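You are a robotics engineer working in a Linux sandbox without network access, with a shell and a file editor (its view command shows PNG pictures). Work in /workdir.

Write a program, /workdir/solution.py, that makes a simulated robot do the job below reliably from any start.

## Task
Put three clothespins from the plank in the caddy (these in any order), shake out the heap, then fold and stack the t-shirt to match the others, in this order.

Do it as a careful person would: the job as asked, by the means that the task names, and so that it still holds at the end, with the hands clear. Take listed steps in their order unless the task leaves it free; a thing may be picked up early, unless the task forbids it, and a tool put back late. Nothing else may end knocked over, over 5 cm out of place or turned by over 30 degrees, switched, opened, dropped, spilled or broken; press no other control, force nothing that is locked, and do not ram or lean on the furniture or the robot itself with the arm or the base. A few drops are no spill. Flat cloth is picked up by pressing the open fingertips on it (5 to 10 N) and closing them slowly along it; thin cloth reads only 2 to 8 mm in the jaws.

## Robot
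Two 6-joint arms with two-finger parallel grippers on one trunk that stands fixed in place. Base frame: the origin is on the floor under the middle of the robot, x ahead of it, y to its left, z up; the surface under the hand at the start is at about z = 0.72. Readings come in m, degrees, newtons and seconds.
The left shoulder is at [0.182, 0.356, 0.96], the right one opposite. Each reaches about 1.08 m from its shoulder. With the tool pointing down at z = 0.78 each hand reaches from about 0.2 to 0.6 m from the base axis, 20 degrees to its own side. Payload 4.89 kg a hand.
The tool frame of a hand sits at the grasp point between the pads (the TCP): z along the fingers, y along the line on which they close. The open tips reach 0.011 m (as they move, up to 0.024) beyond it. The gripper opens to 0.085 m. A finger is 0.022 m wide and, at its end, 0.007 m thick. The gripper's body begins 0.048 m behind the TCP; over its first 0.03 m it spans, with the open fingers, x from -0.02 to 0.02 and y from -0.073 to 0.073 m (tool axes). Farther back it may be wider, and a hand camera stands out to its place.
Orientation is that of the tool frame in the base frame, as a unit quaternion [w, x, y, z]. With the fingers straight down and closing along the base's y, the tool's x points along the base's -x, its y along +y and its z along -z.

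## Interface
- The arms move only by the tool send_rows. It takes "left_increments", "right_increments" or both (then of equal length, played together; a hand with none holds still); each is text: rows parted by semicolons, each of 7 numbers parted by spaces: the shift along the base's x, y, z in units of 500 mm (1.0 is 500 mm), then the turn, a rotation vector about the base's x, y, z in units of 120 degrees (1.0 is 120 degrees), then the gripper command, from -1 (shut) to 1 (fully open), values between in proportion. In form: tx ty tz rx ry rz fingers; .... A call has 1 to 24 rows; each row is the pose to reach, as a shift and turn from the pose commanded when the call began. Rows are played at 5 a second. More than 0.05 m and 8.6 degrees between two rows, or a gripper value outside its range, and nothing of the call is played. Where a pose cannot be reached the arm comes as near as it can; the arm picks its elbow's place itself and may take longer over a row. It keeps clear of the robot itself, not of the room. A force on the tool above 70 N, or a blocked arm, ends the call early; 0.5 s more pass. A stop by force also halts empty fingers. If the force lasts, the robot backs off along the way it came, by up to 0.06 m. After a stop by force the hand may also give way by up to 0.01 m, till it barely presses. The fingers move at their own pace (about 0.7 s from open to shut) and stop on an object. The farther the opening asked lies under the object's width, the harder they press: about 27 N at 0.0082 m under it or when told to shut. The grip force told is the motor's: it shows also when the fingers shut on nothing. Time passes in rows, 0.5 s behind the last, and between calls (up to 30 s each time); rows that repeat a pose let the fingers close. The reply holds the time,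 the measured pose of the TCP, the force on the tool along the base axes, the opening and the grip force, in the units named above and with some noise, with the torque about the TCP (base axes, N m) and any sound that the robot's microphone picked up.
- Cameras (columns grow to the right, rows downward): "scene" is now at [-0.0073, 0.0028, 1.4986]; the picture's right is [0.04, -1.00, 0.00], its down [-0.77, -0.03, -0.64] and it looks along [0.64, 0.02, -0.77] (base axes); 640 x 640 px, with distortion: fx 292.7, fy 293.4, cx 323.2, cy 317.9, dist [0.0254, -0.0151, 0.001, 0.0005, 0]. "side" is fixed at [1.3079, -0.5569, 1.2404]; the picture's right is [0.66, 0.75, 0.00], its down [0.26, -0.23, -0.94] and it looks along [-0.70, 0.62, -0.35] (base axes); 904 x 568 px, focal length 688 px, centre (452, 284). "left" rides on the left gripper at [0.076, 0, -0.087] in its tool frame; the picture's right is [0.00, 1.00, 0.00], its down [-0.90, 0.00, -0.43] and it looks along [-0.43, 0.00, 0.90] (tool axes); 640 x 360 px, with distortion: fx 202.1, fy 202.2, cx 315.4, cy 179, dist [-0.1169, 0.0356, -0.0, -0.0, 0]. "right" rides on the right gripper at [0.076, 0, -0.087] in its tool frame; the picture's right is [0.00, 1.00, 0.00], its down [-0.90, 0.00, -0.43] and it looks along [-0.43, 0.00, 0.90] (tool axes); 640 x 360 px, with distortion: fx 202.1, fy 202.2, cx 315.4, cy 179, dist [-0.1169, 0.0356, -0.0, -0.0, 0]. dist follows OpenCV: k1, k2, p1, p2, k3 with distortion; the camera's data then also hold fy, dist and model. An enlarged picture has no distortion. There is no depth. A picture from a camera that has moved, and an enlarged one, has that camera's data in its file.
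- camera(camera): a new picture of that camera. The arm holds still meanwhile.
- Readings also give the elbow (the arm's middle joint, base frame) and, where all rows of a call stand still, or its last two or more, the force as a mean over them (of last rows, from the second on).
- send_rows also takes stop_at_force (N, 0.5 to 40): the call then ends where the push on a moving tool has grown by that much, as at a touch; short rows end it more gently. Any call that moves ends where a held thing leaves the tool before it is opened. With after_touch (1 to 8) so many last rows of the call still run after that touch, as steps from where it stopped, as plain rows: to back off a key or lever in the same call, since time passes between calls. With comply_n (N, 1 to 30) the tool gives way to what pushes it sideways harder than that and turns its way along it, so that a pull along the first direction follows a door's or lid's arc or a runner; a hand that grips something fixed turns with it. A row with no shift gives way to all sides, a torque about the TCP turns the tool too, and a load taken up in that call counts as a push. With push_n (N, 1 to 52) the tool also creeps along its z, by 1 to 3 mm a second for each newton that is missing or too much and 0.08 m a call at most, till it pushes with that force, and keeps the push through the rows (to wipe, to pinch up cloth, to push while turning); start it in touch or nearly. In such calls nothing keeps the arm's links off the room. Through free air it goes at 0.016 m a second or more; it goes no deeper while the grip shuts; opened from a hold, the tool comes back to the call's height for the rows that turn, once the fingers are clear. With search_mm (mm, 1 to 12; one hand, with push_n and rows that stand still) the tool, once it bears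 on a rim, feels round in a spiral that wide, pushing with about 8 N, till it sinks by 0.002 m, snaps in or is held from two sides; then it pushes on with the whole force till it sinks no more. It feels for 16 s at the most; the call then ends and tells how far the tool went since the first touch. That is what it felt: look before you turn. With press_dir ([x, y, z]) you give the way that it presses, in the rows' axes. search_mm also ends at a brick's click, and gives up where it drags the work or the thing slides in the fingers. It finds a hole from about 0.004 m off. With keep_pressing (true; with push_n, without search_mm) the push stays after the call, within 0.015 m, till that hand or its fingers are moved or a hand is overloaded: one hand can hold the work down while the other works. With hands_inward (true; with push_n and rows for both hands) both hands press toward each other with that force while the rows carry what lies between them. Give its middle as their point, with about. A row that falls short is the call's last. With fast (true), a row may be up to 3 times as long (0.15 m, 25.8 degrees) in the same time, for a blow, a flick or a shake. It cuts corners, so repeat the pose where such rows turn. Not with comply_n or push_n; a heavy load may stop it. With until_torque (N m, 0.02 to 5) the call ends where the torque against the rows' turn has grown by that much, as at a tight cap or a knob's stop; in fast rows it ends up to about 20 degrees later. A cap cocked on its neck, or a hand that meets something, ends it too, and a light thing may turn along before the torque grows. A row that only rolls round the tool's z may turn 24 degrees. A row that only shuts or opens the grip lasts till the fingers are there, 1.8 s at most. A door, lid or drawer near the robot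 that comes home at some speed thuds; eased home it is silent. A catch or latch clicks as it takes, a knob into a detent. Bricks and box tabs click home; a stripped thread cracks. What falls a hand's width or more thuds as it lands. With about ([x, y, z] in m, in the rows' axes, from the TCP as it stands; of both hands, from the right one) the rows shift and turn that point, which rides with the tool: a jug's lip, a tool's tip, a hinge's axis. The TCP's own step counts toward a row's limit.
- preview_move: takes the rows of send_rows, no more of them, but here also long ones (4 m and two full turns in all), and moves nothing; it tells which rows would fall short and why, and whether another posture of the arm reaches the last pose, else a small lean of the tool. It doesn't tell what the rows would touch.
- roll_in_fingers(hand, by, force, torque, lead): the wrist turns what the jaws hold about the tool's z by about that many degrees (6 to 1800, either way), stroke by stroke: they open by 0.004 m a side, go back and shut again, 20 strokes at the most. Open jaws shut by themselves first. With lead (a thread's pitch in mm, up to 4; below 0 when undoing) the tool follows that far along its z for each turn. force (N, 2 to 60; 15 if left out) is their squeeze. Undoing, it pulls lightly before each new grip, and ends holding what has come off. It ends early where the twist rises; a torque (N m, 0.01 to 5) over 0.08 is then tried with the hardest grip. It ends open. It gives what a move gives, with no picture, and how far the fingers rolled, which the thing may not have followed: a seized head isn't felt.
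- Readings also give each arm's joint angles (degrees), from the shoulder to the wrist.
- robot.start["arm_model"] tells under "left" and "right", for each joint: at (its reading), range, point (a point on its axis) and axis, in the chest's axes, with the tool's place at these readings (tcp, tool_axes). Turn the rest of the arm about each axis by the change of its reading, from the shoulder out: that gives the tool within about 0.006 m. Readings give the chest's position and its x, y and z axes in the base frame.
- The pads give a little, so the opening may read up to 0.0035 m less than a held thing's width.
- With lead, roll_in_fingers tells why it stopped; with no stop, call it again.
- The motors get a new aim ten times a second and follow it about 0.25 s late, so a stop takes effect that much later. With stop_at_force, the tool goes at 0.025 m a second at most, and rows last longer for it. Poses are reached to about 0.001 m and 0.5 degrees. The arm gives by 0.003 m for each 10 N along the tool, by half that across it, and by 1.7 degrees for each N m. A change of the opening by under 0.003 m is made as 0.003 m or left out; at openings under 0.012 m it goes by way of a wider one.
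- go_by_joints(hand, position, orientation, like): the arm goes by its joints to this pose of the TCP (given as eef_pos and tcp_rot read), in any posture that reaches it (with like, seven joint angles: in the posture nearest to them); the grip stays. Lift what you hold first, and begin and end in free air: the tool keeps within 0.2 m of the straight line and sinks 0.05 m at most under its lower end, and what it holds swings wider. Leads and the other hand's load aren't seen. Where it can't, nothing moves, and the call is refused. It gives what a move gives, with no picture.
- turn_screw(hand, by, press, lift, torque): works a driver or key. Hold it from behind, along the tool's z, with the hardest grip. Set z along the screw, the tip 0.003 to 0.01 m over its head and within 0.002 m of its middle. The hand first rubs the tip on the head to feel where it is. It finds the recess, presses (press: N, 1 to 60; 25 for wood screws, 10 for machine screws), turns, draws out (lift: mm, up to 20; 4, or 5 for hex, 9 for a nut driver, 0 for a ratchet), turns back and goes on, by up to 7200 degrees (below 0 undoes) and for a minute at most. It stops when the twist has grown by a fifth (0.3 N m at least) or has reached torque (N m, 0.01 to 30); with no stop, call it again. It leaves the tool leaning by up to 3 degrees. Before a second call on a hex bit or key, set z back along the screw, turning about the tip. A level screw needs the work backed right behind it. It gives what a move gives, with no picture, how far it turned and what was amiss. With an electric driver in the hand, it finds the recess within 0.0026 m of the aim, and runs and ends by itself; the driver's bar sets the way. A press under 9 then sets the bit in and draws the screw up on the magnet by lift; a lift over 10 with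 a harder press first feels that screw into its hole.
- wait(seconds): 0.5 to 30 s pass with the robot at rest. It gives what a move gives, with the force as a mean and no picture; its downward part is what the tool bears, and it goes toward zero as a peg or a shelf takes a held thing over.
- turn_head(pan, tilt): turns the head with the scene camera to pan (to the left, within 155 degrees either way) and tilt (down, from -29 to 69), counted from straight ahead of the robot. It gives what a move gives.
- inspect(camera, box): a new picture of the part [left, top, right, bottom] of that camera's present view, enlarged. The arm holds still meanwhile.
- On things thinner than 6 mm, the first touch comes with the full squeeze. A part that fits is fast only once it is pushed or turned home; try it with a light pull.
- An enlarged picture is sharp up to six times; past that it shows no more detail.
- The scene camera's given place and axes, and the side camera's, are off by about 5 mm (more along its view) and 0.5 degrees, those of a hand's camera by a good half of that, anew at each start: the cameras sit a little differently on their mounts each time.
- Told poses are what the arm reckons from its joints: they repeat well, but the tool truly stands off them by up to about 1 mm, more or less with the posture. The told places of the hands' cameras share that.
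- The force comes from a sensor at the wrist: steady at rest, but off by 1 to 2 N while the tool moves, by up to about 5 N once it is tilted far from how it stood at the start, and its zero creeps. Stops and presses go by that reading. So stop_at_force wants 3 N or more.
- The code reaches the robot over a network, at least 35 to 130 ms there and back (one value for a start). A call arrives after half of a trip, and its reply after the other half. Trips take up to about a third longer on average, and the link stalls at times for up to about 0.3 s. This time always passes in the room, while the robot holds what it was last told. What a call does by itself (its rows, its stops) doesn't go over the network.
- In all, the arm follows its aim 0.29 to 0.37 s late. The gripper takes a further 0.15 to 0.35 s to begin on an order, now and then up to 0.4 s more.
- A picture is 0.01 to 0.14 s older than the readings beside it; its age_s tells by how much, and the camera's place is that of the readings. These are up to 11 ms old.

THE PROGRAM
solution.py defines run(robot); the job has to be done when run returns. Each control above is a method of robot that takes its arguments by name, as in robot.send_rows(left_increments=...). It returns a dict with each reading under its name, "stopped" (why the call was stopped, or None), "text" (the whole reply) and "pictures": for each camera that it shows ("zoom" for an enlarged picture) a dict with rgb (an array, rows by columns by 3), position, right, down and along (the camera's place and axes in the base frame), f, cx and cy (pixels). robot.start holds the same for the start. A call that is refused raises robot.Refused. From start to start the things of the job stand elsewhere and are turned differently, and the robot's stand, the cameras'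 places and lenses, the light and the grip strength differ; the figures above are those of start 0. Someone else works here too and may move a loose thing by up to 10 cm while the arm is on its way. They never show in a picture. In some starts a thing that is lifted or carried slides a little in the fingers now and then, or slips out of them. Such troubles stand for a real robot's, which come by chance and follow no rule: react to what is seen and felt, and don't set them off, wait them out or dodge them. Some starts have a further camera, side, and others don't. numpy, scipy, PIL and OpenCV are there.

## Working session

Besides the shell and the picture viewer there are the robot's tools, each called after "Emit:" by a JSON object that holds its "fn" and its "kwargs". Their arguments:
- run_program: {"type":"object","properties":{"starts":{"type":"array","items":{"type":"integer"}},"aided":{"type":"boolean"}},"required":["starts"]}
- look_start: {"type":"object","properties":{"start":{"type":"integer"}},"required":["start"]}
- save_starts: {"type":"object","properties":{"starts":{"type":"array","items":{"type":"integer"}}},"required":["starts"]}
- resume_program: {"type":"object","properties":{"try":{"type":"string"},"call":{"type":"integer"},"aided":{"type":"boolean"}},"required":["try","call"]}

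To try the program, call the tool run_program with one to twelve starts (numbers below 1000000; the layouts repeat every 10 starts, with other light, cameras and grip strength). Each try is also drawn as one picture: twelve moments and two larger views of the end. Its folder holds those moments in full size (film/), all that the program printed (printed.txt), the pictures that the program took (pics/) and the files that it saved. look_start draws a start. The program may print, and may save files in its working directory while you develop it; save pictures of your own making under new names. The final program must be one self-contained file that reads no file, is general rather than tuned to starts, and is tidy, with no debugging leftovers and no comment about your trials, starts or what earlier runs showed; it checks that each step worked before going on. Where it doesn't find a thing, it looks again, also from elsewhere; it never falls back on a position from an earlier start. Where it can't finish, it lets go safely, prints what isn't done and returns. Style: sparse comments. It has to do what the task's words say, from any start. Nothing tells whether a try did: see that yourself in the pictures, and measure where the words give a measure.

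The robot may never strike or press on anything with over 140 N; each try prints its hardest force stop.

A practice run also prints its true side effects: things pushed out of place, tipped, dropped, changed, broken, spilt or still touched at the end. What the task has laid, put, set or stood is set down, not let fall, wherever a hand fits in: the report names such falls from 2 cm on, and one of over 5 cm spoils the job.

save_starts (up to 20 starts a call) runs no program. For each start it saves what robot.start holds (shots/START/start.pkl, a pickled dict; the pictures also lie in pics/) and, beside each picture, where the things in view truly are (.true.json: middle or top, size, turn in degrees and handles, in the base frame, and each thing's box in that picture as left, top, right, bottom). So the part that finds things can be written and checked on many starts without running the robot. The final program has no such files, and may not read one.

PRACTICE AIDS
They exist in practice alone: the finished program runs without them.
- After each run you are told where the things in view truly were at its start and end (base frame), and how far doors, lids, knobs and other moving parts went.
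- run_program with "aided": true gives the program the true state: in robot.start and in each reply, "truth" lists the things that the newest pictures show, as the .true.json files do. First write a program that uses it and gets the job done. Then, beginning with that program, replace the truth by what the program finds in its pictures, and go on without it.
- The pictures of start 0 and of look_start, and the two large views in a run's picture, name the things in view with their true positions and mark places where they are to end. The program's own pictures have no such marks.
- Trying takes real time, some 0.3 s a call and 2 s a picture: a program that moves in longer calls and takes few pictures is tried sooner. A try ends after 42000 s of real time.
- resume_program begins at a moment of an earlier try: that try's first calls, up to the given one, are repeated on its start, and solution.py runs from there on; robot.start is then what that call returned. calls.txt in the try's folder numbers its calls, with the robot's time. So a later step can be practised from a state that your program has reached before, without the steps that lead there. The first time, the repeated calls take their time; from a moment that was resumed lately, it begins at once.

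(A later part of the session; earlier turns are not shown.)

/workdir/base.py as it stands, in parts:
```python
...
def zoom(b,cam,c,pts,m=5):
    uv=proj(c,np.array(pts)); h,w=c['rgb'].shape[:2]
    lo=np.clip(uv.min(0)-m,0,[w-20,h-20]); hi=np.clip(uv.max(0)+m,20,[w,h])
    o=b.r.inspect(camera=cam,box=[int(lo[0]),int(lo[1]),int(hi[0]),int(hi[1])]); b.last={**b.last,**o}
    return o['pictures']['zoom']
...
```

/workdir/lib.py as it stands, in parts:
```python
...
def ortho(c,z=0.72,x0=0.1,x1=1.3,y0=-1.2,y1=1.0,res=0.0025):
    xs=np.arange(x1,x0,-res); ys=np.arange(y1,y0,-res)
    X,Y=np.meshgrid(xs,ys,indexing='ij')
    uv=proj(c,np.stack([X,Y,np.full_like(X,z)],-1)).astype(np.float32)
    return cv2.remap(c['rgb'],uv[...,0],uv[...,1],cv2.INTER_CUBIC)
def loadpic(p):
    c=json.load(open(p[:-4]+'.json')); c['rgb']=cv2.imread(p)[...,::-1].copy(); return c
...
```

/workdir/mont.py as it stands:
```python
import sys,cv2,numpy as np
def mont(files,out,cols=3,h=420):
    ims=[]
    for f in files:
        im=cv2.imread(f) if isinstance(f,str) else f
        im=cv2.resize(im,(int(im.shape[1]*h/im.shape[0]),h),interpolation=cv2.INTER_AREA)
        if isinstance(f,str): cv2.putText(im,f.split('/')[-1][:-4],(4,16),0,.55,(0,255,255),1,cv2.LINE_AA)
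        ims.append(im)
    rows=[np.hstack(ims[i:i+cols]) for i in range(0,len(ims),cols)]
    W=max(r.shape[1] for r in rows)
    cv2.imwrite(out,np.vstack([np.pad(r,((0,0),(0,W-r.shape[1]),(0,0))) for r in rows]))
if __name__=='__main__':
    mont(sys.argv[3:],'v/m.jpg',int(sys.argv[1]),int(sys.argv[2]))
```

```bash
cd /workdir; ls runs runs/005_start0; grep -v "^   \[" runs/005_start0/log.txt | cut -c1-420; for s in 0 1 2 3 4 5 6 7 8 9; do grep "^   \[" runs/005_start$s/log.txt | sed -n '1p;$p' | tr '\n' ' '; echo; done
```

```text
runs:
002_start0
003_start0
004_start0
004_start1
004_start3
004_start7
005_start0
005_start1
005_start2
005_start3
005_start4
005_start5
005_start6
005_start7
005_start8
005_start9

runs/005_start0:
calls.txt
film
film.png
log.txt
pics
printed.txt
solution.py
{'name': 'orange t-shirt', 'centre': [0.668, -0.204, 0.764], 'corners': [[0.64, -0.298, 0.782], [0.779, -0.234, 0.723], [0.67, -0.043, 0.727], [0.551, -0.144, 0.722]], 'top_z': 0.865, 'own_corners': [[0.751, -0.159, 0.724], [0.666, -0.226, 0.722], [0.692, -0.054, 0.732], [0.755, -0.232, 0.721]], 'lies_open': 0.12, 'neck': [0.554, -0.218, 0.724]}
pinch pose right [ 0.692 -0.054] 3 0.618
pinched t=13.4 l p=[0.3993, 0.6199, 1.0498] F=[0.0, -0.2, 0.1] gap=0.0853 gf=0 r p=[0.6918, -0.0531, 0.7463] F=[-1.2, 0.9, 7.9] gap=0.0049 gf=7
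shaken t=18.1 l p=[0.3997, 0.6203, 1.0498] F=[-0.3, -0.4, -0.1] gap=0.0853 gf=0 r p=[0.6204, -0.1499, 1.5796] F=[0.9, -0.8, 0.4] gap=0.0035 gf=4
tip laid
{'name': 'orange t-shirt', 'centre': [0.606, -0.309, 0.843], 'corners': [[0.59, -0.461, 1.078], [0.65, -0.457, 0.903], [0.663, -0.078, 0.728], [0.535, -0.115, 0.731]], 'top_z': 1.215, 'own_corners': [[0.561, -0.131, 0.722], [0.638, -0.248, 0.738], [0.623, -0.431, 1.206], [0.669, -0.104, 0.721]], 'lies_open': 0.17, 'neck': [0.633, -0.425, 0.838]}
pinch pose left [ 0.561 -0.151] 2 0.648
pinched t=29.5 l p=[0.5617, -0.1518, 0.7496] F=[1.1, -0.8, 14.1] gap=0.0113 gf=27 r p=[0.6193, -0.4293, 1.2209] F=[0.2, -0.8, 0.2] gap=0.0035 gf=4
diag t=32.7 l p=[0.7188, 0.2234, 1.2791] F=[-0.9, -18.9, -0.6] gap=0.0113 gf=27 r p=[0.7204, -0.4829, 1.2808] F=[0.5, 18.7, -0.5] gap=0.0029 gf=27
diag shaken t=34.9 l p=[0.7189, 0.2236, 1.279] F=[-1.1, -18.7, -1.2] gap=0.0113 gf=27 r p=[0.7199, -0.4827, 1.2809] F=[0.3, 18.9, -0.4] gap=0.0029 gf=26
diag
{'name': 'orange t-shirt', 'centre': [0.714, -0.027, 1.22], 'corners': [[0.727, -0.483, 1.264], [0.744, 0.224, 1.26], [0.682, 0.263, 1.161], [0.689, -0.481, 1.268]], 'top_z': 1.288, 'own_corners': [[0.695, 0.223, 1.252], [0.702, 0.019, 0.998], [0.718, -0.483, 1.267], [0.691, 0.237, 1.157]], 'lies_open': 0.15, 'neck': [0.729, -0.128, 1.134]}
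diag laid
{'name': 'orange t-shirt', 'centre': [0.449, -0.146, 0.762], 'corners': [[0.438, -0.501, 0.885], [0.477, -0.49, 0.913], [0.463, 0.096, 0.721], [0.406, 0.123, 0.724]], 'top_z': 0.925, 'own_corners': [[0.389, 0.025, 0.759], [0.52, -0.063, 0.726], [0.468, -0.49, 0.916], [0.426, 0.105, 0.721]], 'lies_open': 0.2, 'neck': [0.437, -0.233, 0.722]}
pinch pose left [0.428 0.085] 2 0.38
pinched t=51.0 l p=[0.4291, 0.0845, 0.7503] F=[-0.4, 0.2, 21.9] gap=0.0081 gf=23 r p=[0.4701, -0.4895, 0.9299] F=[0.4, -0.1, -0.4] gap=0.0029 gf=27
BD t=53.6 l p=[0.6193, 0.1499, 1.3596] F=[-0.3, -0.5, -1.2] gap=0.0061 gf=17 r p=[0.6204, -0.4097, 1.3594] F=[-0.3, -0.1, -0.6] gap=0.0029 gf=27
w=0.600 t=57.0 l p=[0.62, 0.1698, 1.3401] F=[0.0, -0.5, -0.7] gap=0.0061 gf=17 r p=[0.6203, -0.4289, 1.3399] F=[-0.3, 0.7, 0.0] gap=0.0029 gf=27
w=0.615 t=58.3 l p=[0.6195, 0.1772, 1.3397] F=[-0.5, -1.2, -1.3] gap=0.0061 gf=18 r p=[0.6205, -0.4368, 1.3396] F=[0.3, 1.2, -0.1] gap=0.0029 gf=27
w=0.630 t=59.7 l p=[0.6193, 0.1852, 1.3398] F=[0.1, -2.0, -1.0] gap=0.0061 gf=18 r p=[0.6206, -0.4441, 1.3395] F=[-0.3, 2.1, -0.2] gap=0.0029 gf=27
w=0.645 t=61.1 l p=[0.6197, 0.1918, 1.34] F=[0.2, -2.5, -1.2] gap=0.0061 gf=18 r p=[0.6203, -0.4516, 1.3393] F=[-0.1, 2.8, -0.3] gap=0.0029 gf=27
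w=0.660 t=62.5 l p=[0.6199, 0.1997, 1.3401] F=[-0.3, -3.8, -1.2] gap=0.0064 gf=18 r p=[0.62, -0.4581, 1.3398] F=[0.6, 4.0, -0.4] gap=0.0029 gf=27
BD
{'name': 'orange t-shirt', 'centre': [0.622, -0.047, 1.241], 'corners': [[0.592, -0.466, 1.324], [0.627, -0.458, 1.323], [0.649, 0.241, 1.192], [0.583, 0.232, 1.188]], 'top_z': 1.343, 'own_corners': [[0.625, 0.242, 1.194], [0.607, -0.081, 0.909], [0.618, -0.459, 1.326], [0.586, 0.202, 1.317]], 'lies_open': 0.14, 'neck': [0.628, -0.109, 1.202]}
laid t=71.5 l p=[0.4399, 0.1996, 0.7603] F=[0.1, -2.0, 0.4] gap=0.0055 gf=16 r p=[0.4397, -0.4592, 0.7603] F=[1.1, 2.4, 0.9] gap=0.0029 gf=27
held flat
{'name': 'orange t-shirt', 'centre': [0.509, -0.053, 0.734], 'corners': [[0.409, -0.461, 0.745], [0.836, -0.096, 0.723], [0.594, 0.244, 0.768], [0.396, 0.203, 0.732]], 'top_z': 0.776, 'own_corners': [[0.571, 0.254, 0.742], [0.836, -0.096, 0.723], [0.438, -0.46, 0.746], [0.422, 0.207, 0.725]], 'lies_open': 0.49, 'neck': [0.548, -0.114, 0.726]}
flat
{'name': 'orange t-shirt', 'centre': [0.507, -0.061, 0.731], 'corners': [[0.436, -0.452, 0.701], [0.835, -0.096, 0.723], [0.575, 0.252, 0.761], [0.394, 0.024, 0.729]], 'top_z': 0.778, 'own_corners': [[0.572, 0.251, 0.749], [0.835, -0.096, 0.723], [0.428, -0.45, 0.692], [0.449, 0.209, 0.721]], 'lies_open': 0.51, 'neck': [0.549, -0.124, 0.726]}
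   [1 turn_head wall 4 sim 0.0->1.3 02:06:46]    [42 camera wall 1 sim 76.2->76.2 03:04:43] 
   [1 turn_head wall 3 sim 0.0->1.2 02:05:44]    [41 camera wall 1 sim 69.8->69.8 03:03:23] 
   [1 turn_head wall 3 sim 0.0->1.2 02:05:43]    [44 camera wall 2 sim 79.3->79.3 03:02:01] 
   [1 turn_head wall 2 sim 0.0->1.3 02:05:43]    [43 camera wall 1 sim 73.9->73.9 02:56:52] 
   [1 turn_head wall 4 sim 0.0->1.3 02:06:44]    [42 camera wall 1 sim 84.2->84.2 03:06:54] 
   [1 turn_head wall 3 sim 0.0->1.2 02:06:50]    [42 camera wall 2 sim 78.9->78.9 03:06:10] 
   [1 turn_head wall 2 sim 0.0->1.2 02:05:42]    [41 camera wall 1 sim 68.8->68.8 02:56:24] 
   [1 turn_head wall 3 sim 0.0->1.3 02:05:42]    [48 camera wall 2 sim 83.0->83.0 02:57:44] 
   [1 turn_head wall 4 sim 0.0->1.3 02:06:49]    [41 camera wall 2 sim 77.0->77.0 03:05:20] 
   [1 turn_head wall 3 sim 0.0->1.2 02:05:43]    [47 camera wall 1 sim 82.4->82.4 02:57:56] 
```

```bash
cd /workdir; grep "^   \[" runs/005_start2/log.txt | awk '{split($6,a,"->"); d=a[2]-a[1]; printf "%s:%s/%.1f ", $1,$4,d}'; echo; python3 - <<'EOF'
import glob
from mont import mont
f=[]
for s in (0,2,3,6):
    f+=sorted(glob.glob(f'runs/005_start{s}/pics/*zoom.png'))
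mont(f,'v/m.jpg',6,330)
EOF
```

```text
[1:3/1.2 [2:8/3.1 [3:6/1.7 [4:378/8.7 [5:114/2.5 [6:61/2.0 [7:108/3.2 [8:6/0.0 [9:5/0.0 [10:100/3.5 [11:183/4.4 [12:146/2.5 [13:117/2.0 [14:6/0.0 [15:8/0.0 [16:229/3.3 [17:219/3.1 [18:87/1.9 [19:6/0.0 [20:7/0.0 [21:103/2.7 [22:236/4.2 [23:173/2.6 [24:132/2.9 [25:91/2.3 [26:51/1.4 [27:55/1.3 [28:51/1.4 [29:53/1.3 [30:54/1.4 [31:64/1.3 [32:6/0.0 [33:6/0.0 [34:87/2.2 [35:232/5.7 [36:41/1.0 [37:5/0.0 [38:6/0.0 [39:94/2.6 [40:40/1.9 [41:3/0.0 [42:2/0.0 [43:1/0.0 [44:2/0.0 
```

View /workdir/v/m.jpg

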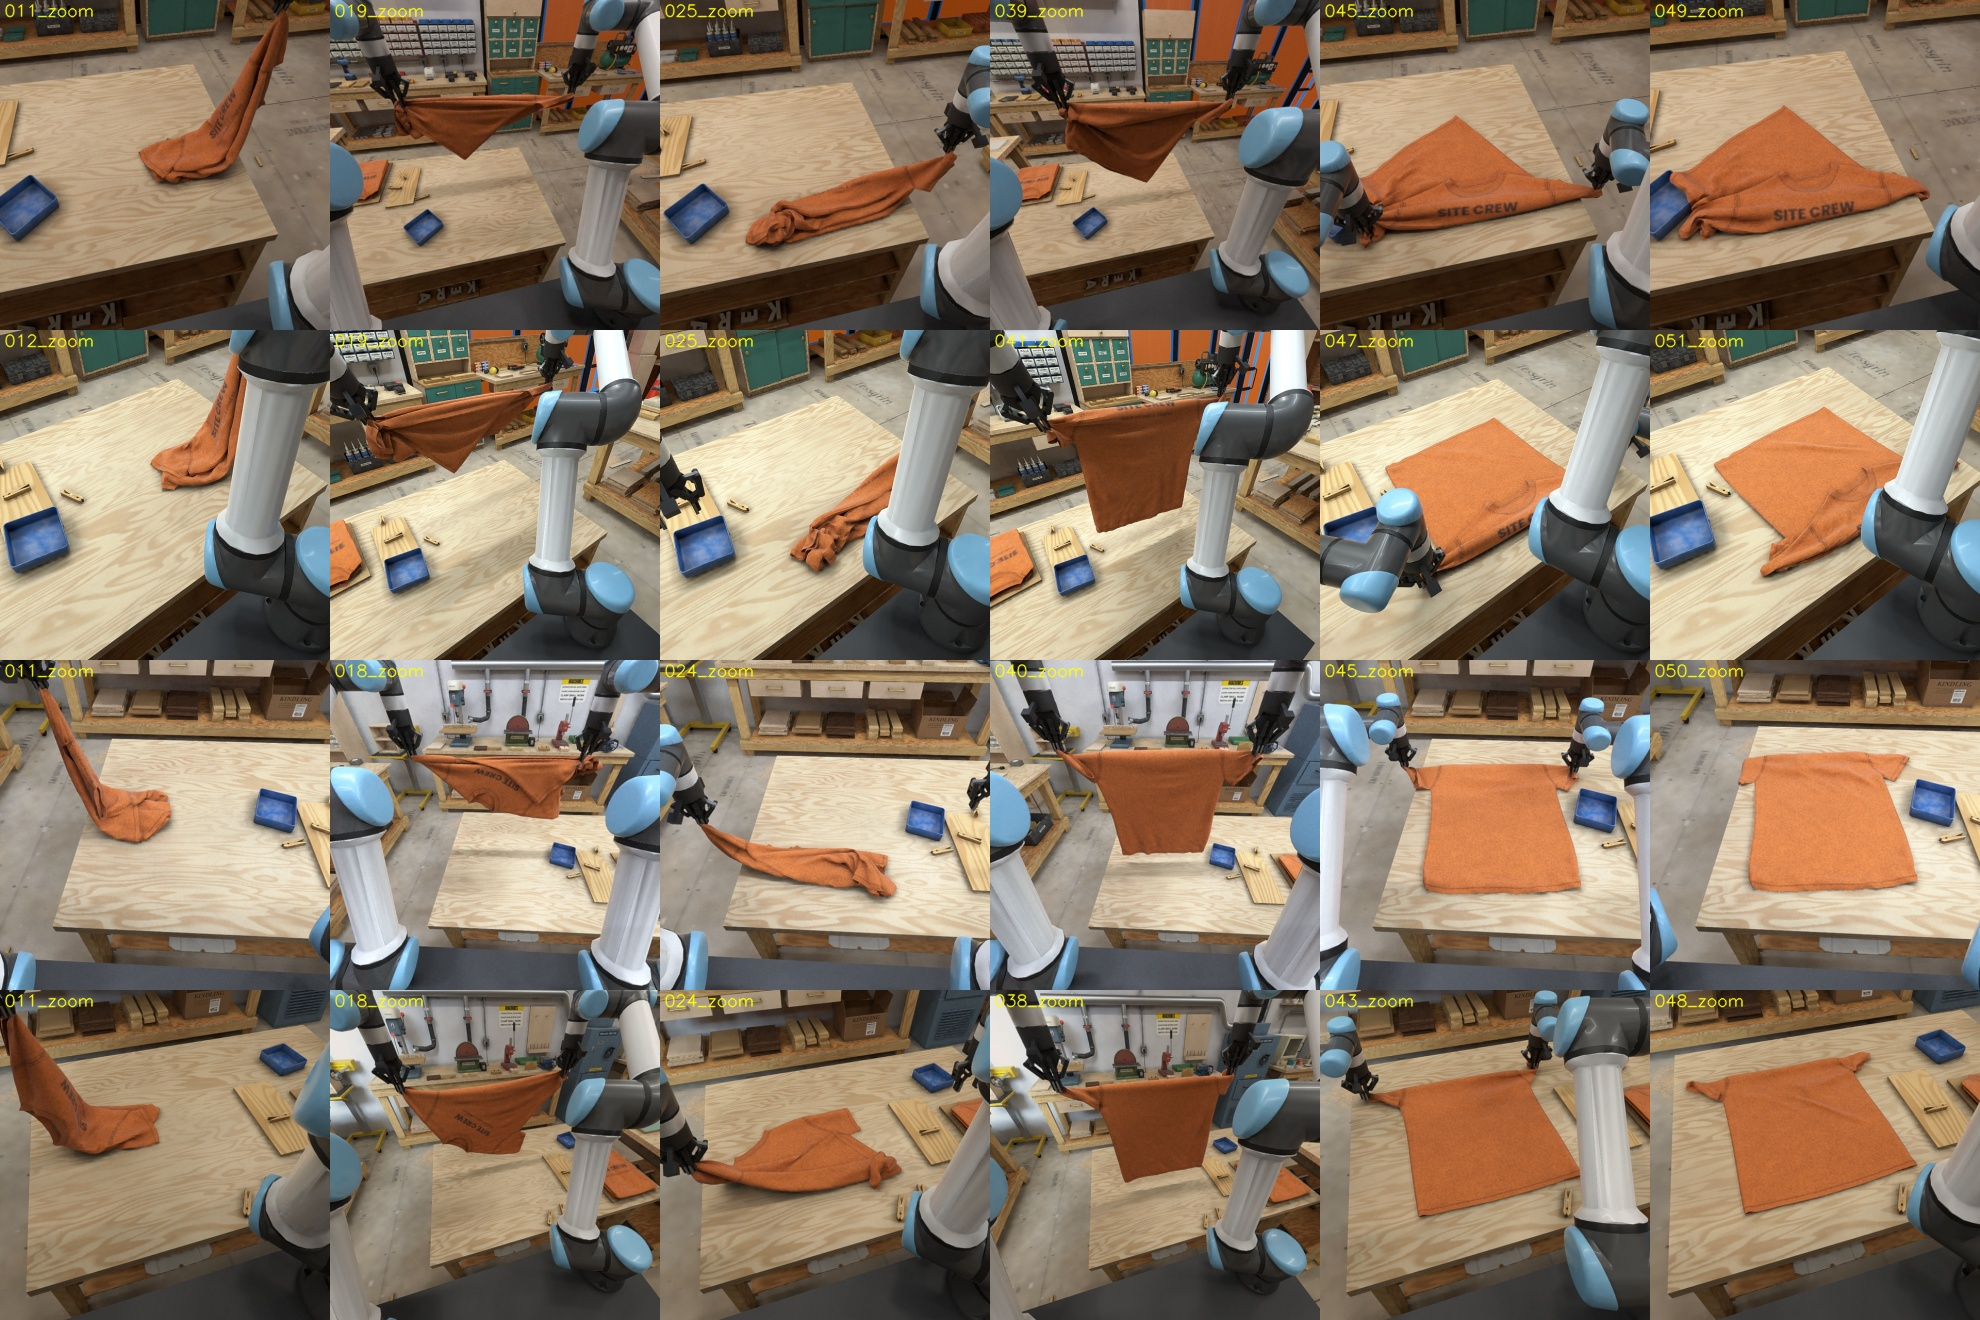

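```bash
cd /workdir; for s in 3 6 7 9; do echo == $s; grep -E "^(pinched|diag t|BD t|w=|stopped|short)" runs/005_start$s/log.txt | sed 's/p=\[[^]]*\] //g' | cut -c1-130; done; grep "^   \[" runs/005_start6/log.txt | awk '{split($6,a,"->"); d=a[2]-a[1]; if (d>0) printf "%s:%s/%.1f ", $1,$4,d}'; python3 - <<'EOF'
import glob
from mont import mont
from lib import *
f=[]
for s in (7,9):
    f+=sorted(glob.glob(f'runs/005_start{s}/pics/*zoom.png'))
for s in (3,6):
    c=loadpic(sorted(glob.glob(f'runs/005_start{s}/pics/*zoom.png'))[-1])
    f.append(ortho(c,x0=0.2,x1=1.1,y0=-0.6,y1=0.4,res=0.002)[...,::-1].copy())
    f+=sorted(glob.glob(f'runs/005_start{s}/pics/*left.png'))[-1:]
mont(f,'v/m.jpg',6,300)
EOF
```

```text
== 3
pinched t=13.6 l F=[1.7, 0.0, 5.9] gap=0.0052 gf=5 r F=[0.0, 1.0, 0.6] gap=0.0851 gf=0
pinched t=28.1 l F=[-0.8, -0.2, 0.3] gap=0.0040 gf=3 r F=[-3.1, 2.0, 19.5] gap=0.0160 gf=17
diag t=30.7 l F=[0.3, -15.2, -0.5] gap=0.0076 gf=10 r F=[0.0, 15.8, -0.8] gap=0.0121 gf=20
pinched t=47.2 l F=[0.1, -0.6, -0.1] gap=0.0036 gf=2 r F=[0.2, 0.5, 5.3] gap=0.0040 gf=20
BD t=50.0 l F=[0.4, -0.2, -0.7] gap=0.0036 gf=2 r F=[0.3, 1.1, -1.2] gap=0.0036 gf=20
w=0.600 t=53.5 l F=[-0.2, -0.8, -0.7] gap=0.0036 gf=2 r F=[0.4, 0.7, -0.7] gap=0.0040 gf=20
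w=0.615 t=54.8 l F=[-0.1, -1.2, -0.2] gap=0.0036 gf=2 r F=[-0.2, 1.7, -0.9] gap=0.0040 gf=19
w=0.630 t=56.1 l F=[-0.8, -1.1, -0.4] gap=0.0036 gf=3 r F=[0.3, 1.9, -0.5] gap=0.0040 gf=20
w=0.645 t=57.5 l F=[-0.1, -1.4, -0.5] gap=0.0036 gf=2 r F=[0.1, 1.9, -0.9] gap=0.0040 gf=20
w=0.660 t=58.8 l F=[0.1, -2.2, -0.1] gap=0.0040 gf=2 r F=[0.9, 2.5, 0.0] gap=0.0040 gf=19
w=0.675 t=60.2 l F=[0.1, -3.3, -0.6] gap=0.0040 gf=3 r F=[0.1, 3.4, -1.1] gap=0.0040 gf=20
w=0.690 t=61.5 l F=[0.1, -3.8, -0.7] gap=0.0040 gf=3 r F=[0.6, 4.6, -0.3] gap=0.0040 gf=20
== 6
pinched t=12.9 l F=[-0.1, -1.1, 5.4] gap=0.0047 gf=7 r F=[0.1, -0.1, 0.0] gap=0.0853 gf=0
pinched t=26.8 l F=[0.1, -0.4, -0.8] gap=0.0029 gf=38 r F=[-1.6, -0.8, 9.4] gap=0.0050 gf=27
diag t=29.3 l F=[0.1, -1.5, -0.7] gap=0.0029 gf=38 r F=[-0.1, 2.0, -0.6] gap=0.0050 gf=27
pinched t=44.9 l F=[0.2, -0.2, -0.2] gap=0.0029 gf=38 r F=[-0.3, 1.1, 10.7] gap=0.0047 gf=38
BD t=47.3 l F=[-0.1, -0.7, -0.8] gap=0.0029 gf=38 r F=[-0.1, 0.8, -1.7] gap=0.0047 gf=38
w=0.600 t=50.6 l F=[0.1, -0.7, -0.3] gap=0.0029 gf=38 r F=[-0.1, 0.7, -0.5] gap=0.0047 gf=38
w=0.615 t=51.9 l F=[0.6, -1.6, -0.9] gap=0.0029 gf=38 r F=[-0.3, 1.2, -0.7] gap=0.0047 gf=38
w=0.630 t=53.3 l F=[0.1, -1.9, -0.7] gap=0.0029 gf=37 r F=[0.6, 1.9, -1.0] gap=0.0047 gf=38
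w=0.645 t=54.6 l F=[0.0, -3.1, -0.5] gap=0.0029 gf=38 r F=[-0.2, 2.5, -1.4] gap=0.0047 gf=38
w=0.660 t=56.0 l F=[0.0, -4.7, -0.3] gap=0.0032 gf=38 r F=[-0.6, 4.8, -0.6] gap=0.0047 gf=38
== 7
pinched t=14.0 l F=[0.2, -0.5, -0.1] gap=0.0852 gf=0 r F=[-0.5, 2.7, 7.9] gap=0.0048 gf=8
pinched t=30.1 l F=[0.9, -1.5, 11.9] gap=0.0127 gf=23 r F=[1.0, -0.5, 0.1] gap=0.0036 gf=6
stopped: stopped in row 9 (left hand): the held thing left the tool; the commanded pose is now the measured one
diag t=32.8 l F=[0.3, -0.8, 0.6] gap=0.0000 gf=18 r F=[0.9, -1.2, -0.9] gap=0.0036 gf=4
short left [ 0.43307302 -0.69987129  0.81312139] time_s: 47.6
short left [ 0.43250875 -0.69811074  0.7447617 ] time_s: 48.5
pinched t=48.5 l F=[2.6, -1.8, -0.2] gap=0.0516 gf=0 r F=[0.1, 0.1, -1.6] gap=0.0036 gf=5
BD t=51.5 l F=[1.3, -0.9, 0.1] gap=0.0000 gf=20 r F=[0.7, -0.7, -1.7] gap=0.0036 gf=4
w=0.600 t=56.4 l F=[0.6, -0.5, 0.3] gap=0.0000 gf=20 r F=[0.6, -0.3, -1.5] gap=0.0036 gf=5
w=0.615 t=57.7 l F=[0.6, -0.8, 0.3] gap=0.0000 gf=19 r F=[0.6, 0.4, -1.2] gap=0.0036 gf=5
w=0.630 t=59.0 l F=[0.5, -0.5, 0.4] gap=0.0000 gf=19 r F=[0.9, 0.5, -0.9] gap=0.0036 gf=5
w=0.645 t=60.3 l F=[0.0, -0.8, 0.8] gap=0.0000 gf=19 r F=[0.5, 0.3, -1.6] gap=0.0036 gf=5
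w=0.660 t=61.6 l F=[0.6, -0.6, 0.1] gap=0.0000 gf=19 r F=[0.3, 0.3, -0.8] gap=0.0036 gf=5
w=0.675 t=62.9 l F=[0.4, -0.2, 0.6] gap=0.0000 gf=20 r F=[0.8, 0.6, -0.7] gap=0.0036 gf=5
w=0.690 t=64.2 l F=[0.6, -0.2, 0.8] gap=0.0000 gf=19 r F=[0.3, 0.3, -1.0] gap=0.0036 gf=5
w=0.705 t=65.5 l F=[0.5, -0.8, 0.2] gap=0.0000 gf=20 r F=[1.2, -0.2, -0.7] gap=0.0036 gf=5
w=0.720 t=66.8 l F=[0.5, -0.8, 0.2] gap=0.0000 gf=19 r F=[0.7, -0.1, -1.4] gap=0.0036 gf=5
w=0.735 t=68.1 l F=[0.2, -0.8, 0.6] gap=0.0000 gf=20 r F=[0.6, 0.1, -1.1] gap=0.0036 gf=4
w=0.750 t=69.4 l F=[0.6, -0.4, 0.1] gap=0.0000 gf=20 r F=[1.0, 0.1, -0.2] gap=0.0036 gf=4
== 9
pinched t=14.3 l F=[0.0, 0.7, -0.8] gap=0.0853 gf=0 r F=[-1.2, 0.8, 7.6] gap=0.0048 gf=7
pinched t=30.2 l F=[0.0, -1.3, 12.7] gap=0.0256 gf=18 r F=[-1.3, -0.4, -0.3] gap=0.0036 gf=4
stopped: stopped in row 4 (left hand): the held thing left the tool; the commanded pose is now the measured one
diag t=31.7 l F=[0.5, -0.4, -1.2] gap=0.0000 gf=20 r F=[-0.1, -0.4, -0.2] gap=0.0036 gf=4
short left [ 0.49525214 -0.5501663   0.7447617 ] time_s: 48.3
pinched t=48.3 l F=[-1.1, 11.5, 0.1] gap=0.0512 gf=1 r F=[1.1, -10.5, -4.6] gap=0.0036 gf=4
stopped: stopped in row 4 (left hand): the force on the tool passed its limit at 73 N (the readings are from after the stop) (hand
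BD t=49.8 l F=[0.9, 5.0, -9.0] gap=0.0000 gf=0 r F=[-1.3, -4.2, 3.8] gap=0.0027 gf=27
w=0.600 t=56.6 l F=[-0.1, 0.3, 0.0] gap=0.0000 gf=22 r F=[0.0, -0.9, -1.1] gap=0.0027 gf=27
w=0.615 t=58.8 l F=[-0.3, 0.0, -0.6] gap=0.0000 gf=22 r F=[0.5, -0.5, -1.2] gap=0.0027 gf=27
w=0.630 t=60.1 l F=[0.1, 0.1, -0.9] gap=0.0000 gf=21 r F=[-0.2, 0.1, -1.3] gap=0.0027 gf=27
w=0.645 t=61.4 l F=[0.2, 0.6, -1.0] gap=0.0000 gf=22 r F=[0.4, -0.2, -1.5] gap=0.0027 gf=27
w=0.660 t=62.6 l F=[0.4, 0.2, -0.5] gap=0.0000 gf=22 r F=[0.1, 0.2, -1.0] gap=0.0027 gf=27
w=0.675 t=63.9 l F=[0.6, 0.3, 0.0] gap=0.0000 gf=22 r F=[-0.1, 0.1, -1.8] gap=0.0027 gf=27
w=0.690 t=65.2 l F=[0.5, 1.0, -0.8] gap=0.0000 gf=22 r F=[-0.2, -0.2, -1.4] gap=0.0027 gf=27
w=0.705 t=66.5 l F=[-0.2, 0.1, 0.0] gap=0.0000 gf=22 r F=[0.0, -1.0, -1.2] gap=0.0027 gf=26
w=0.720 t=67.8 l F=[0.6, -0.5, -0.3] gap=0.0000 gf=22 r F=[0.2, 0.1, -1.0] gap=0.0027 gf=27
w=0.735 t=69.0 l F=[0.7, -0.4, -0.2] gap=0.0000 gf=22 r F=[-0.2, 0.3, -0.7] gap=0.0027 gf=26
w=0.750 t=70.3 l F=[0.6, -0.8, -0.7] gap=0.0000 gf=22 r F=[-0.1, -0.6, -1.7] gap=0.0027 gf=27
[1:2/1.2 [2:3/1.2 [3:4/1.5 [4:361/9.0 [5:122/2.8 [6:70/2.0 [7:107/3.0 [10:68/2.1 [11:152/4.0 [12:116/2.5 [13:83/2.0 [16:145/3.3 [17:90/1.9 [18:152/2.0 [21:129/1.9 [22:244/4.5 [23:112/2.4 [24:100/1.9 [25:71/1.4 [26:76/1.3 [27:79/1.4 [28:76/1.3 [29:67/1.4 [32:100/2.1 [33:251/4.5 [36:135/2.9 [37:64/3.3 
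```

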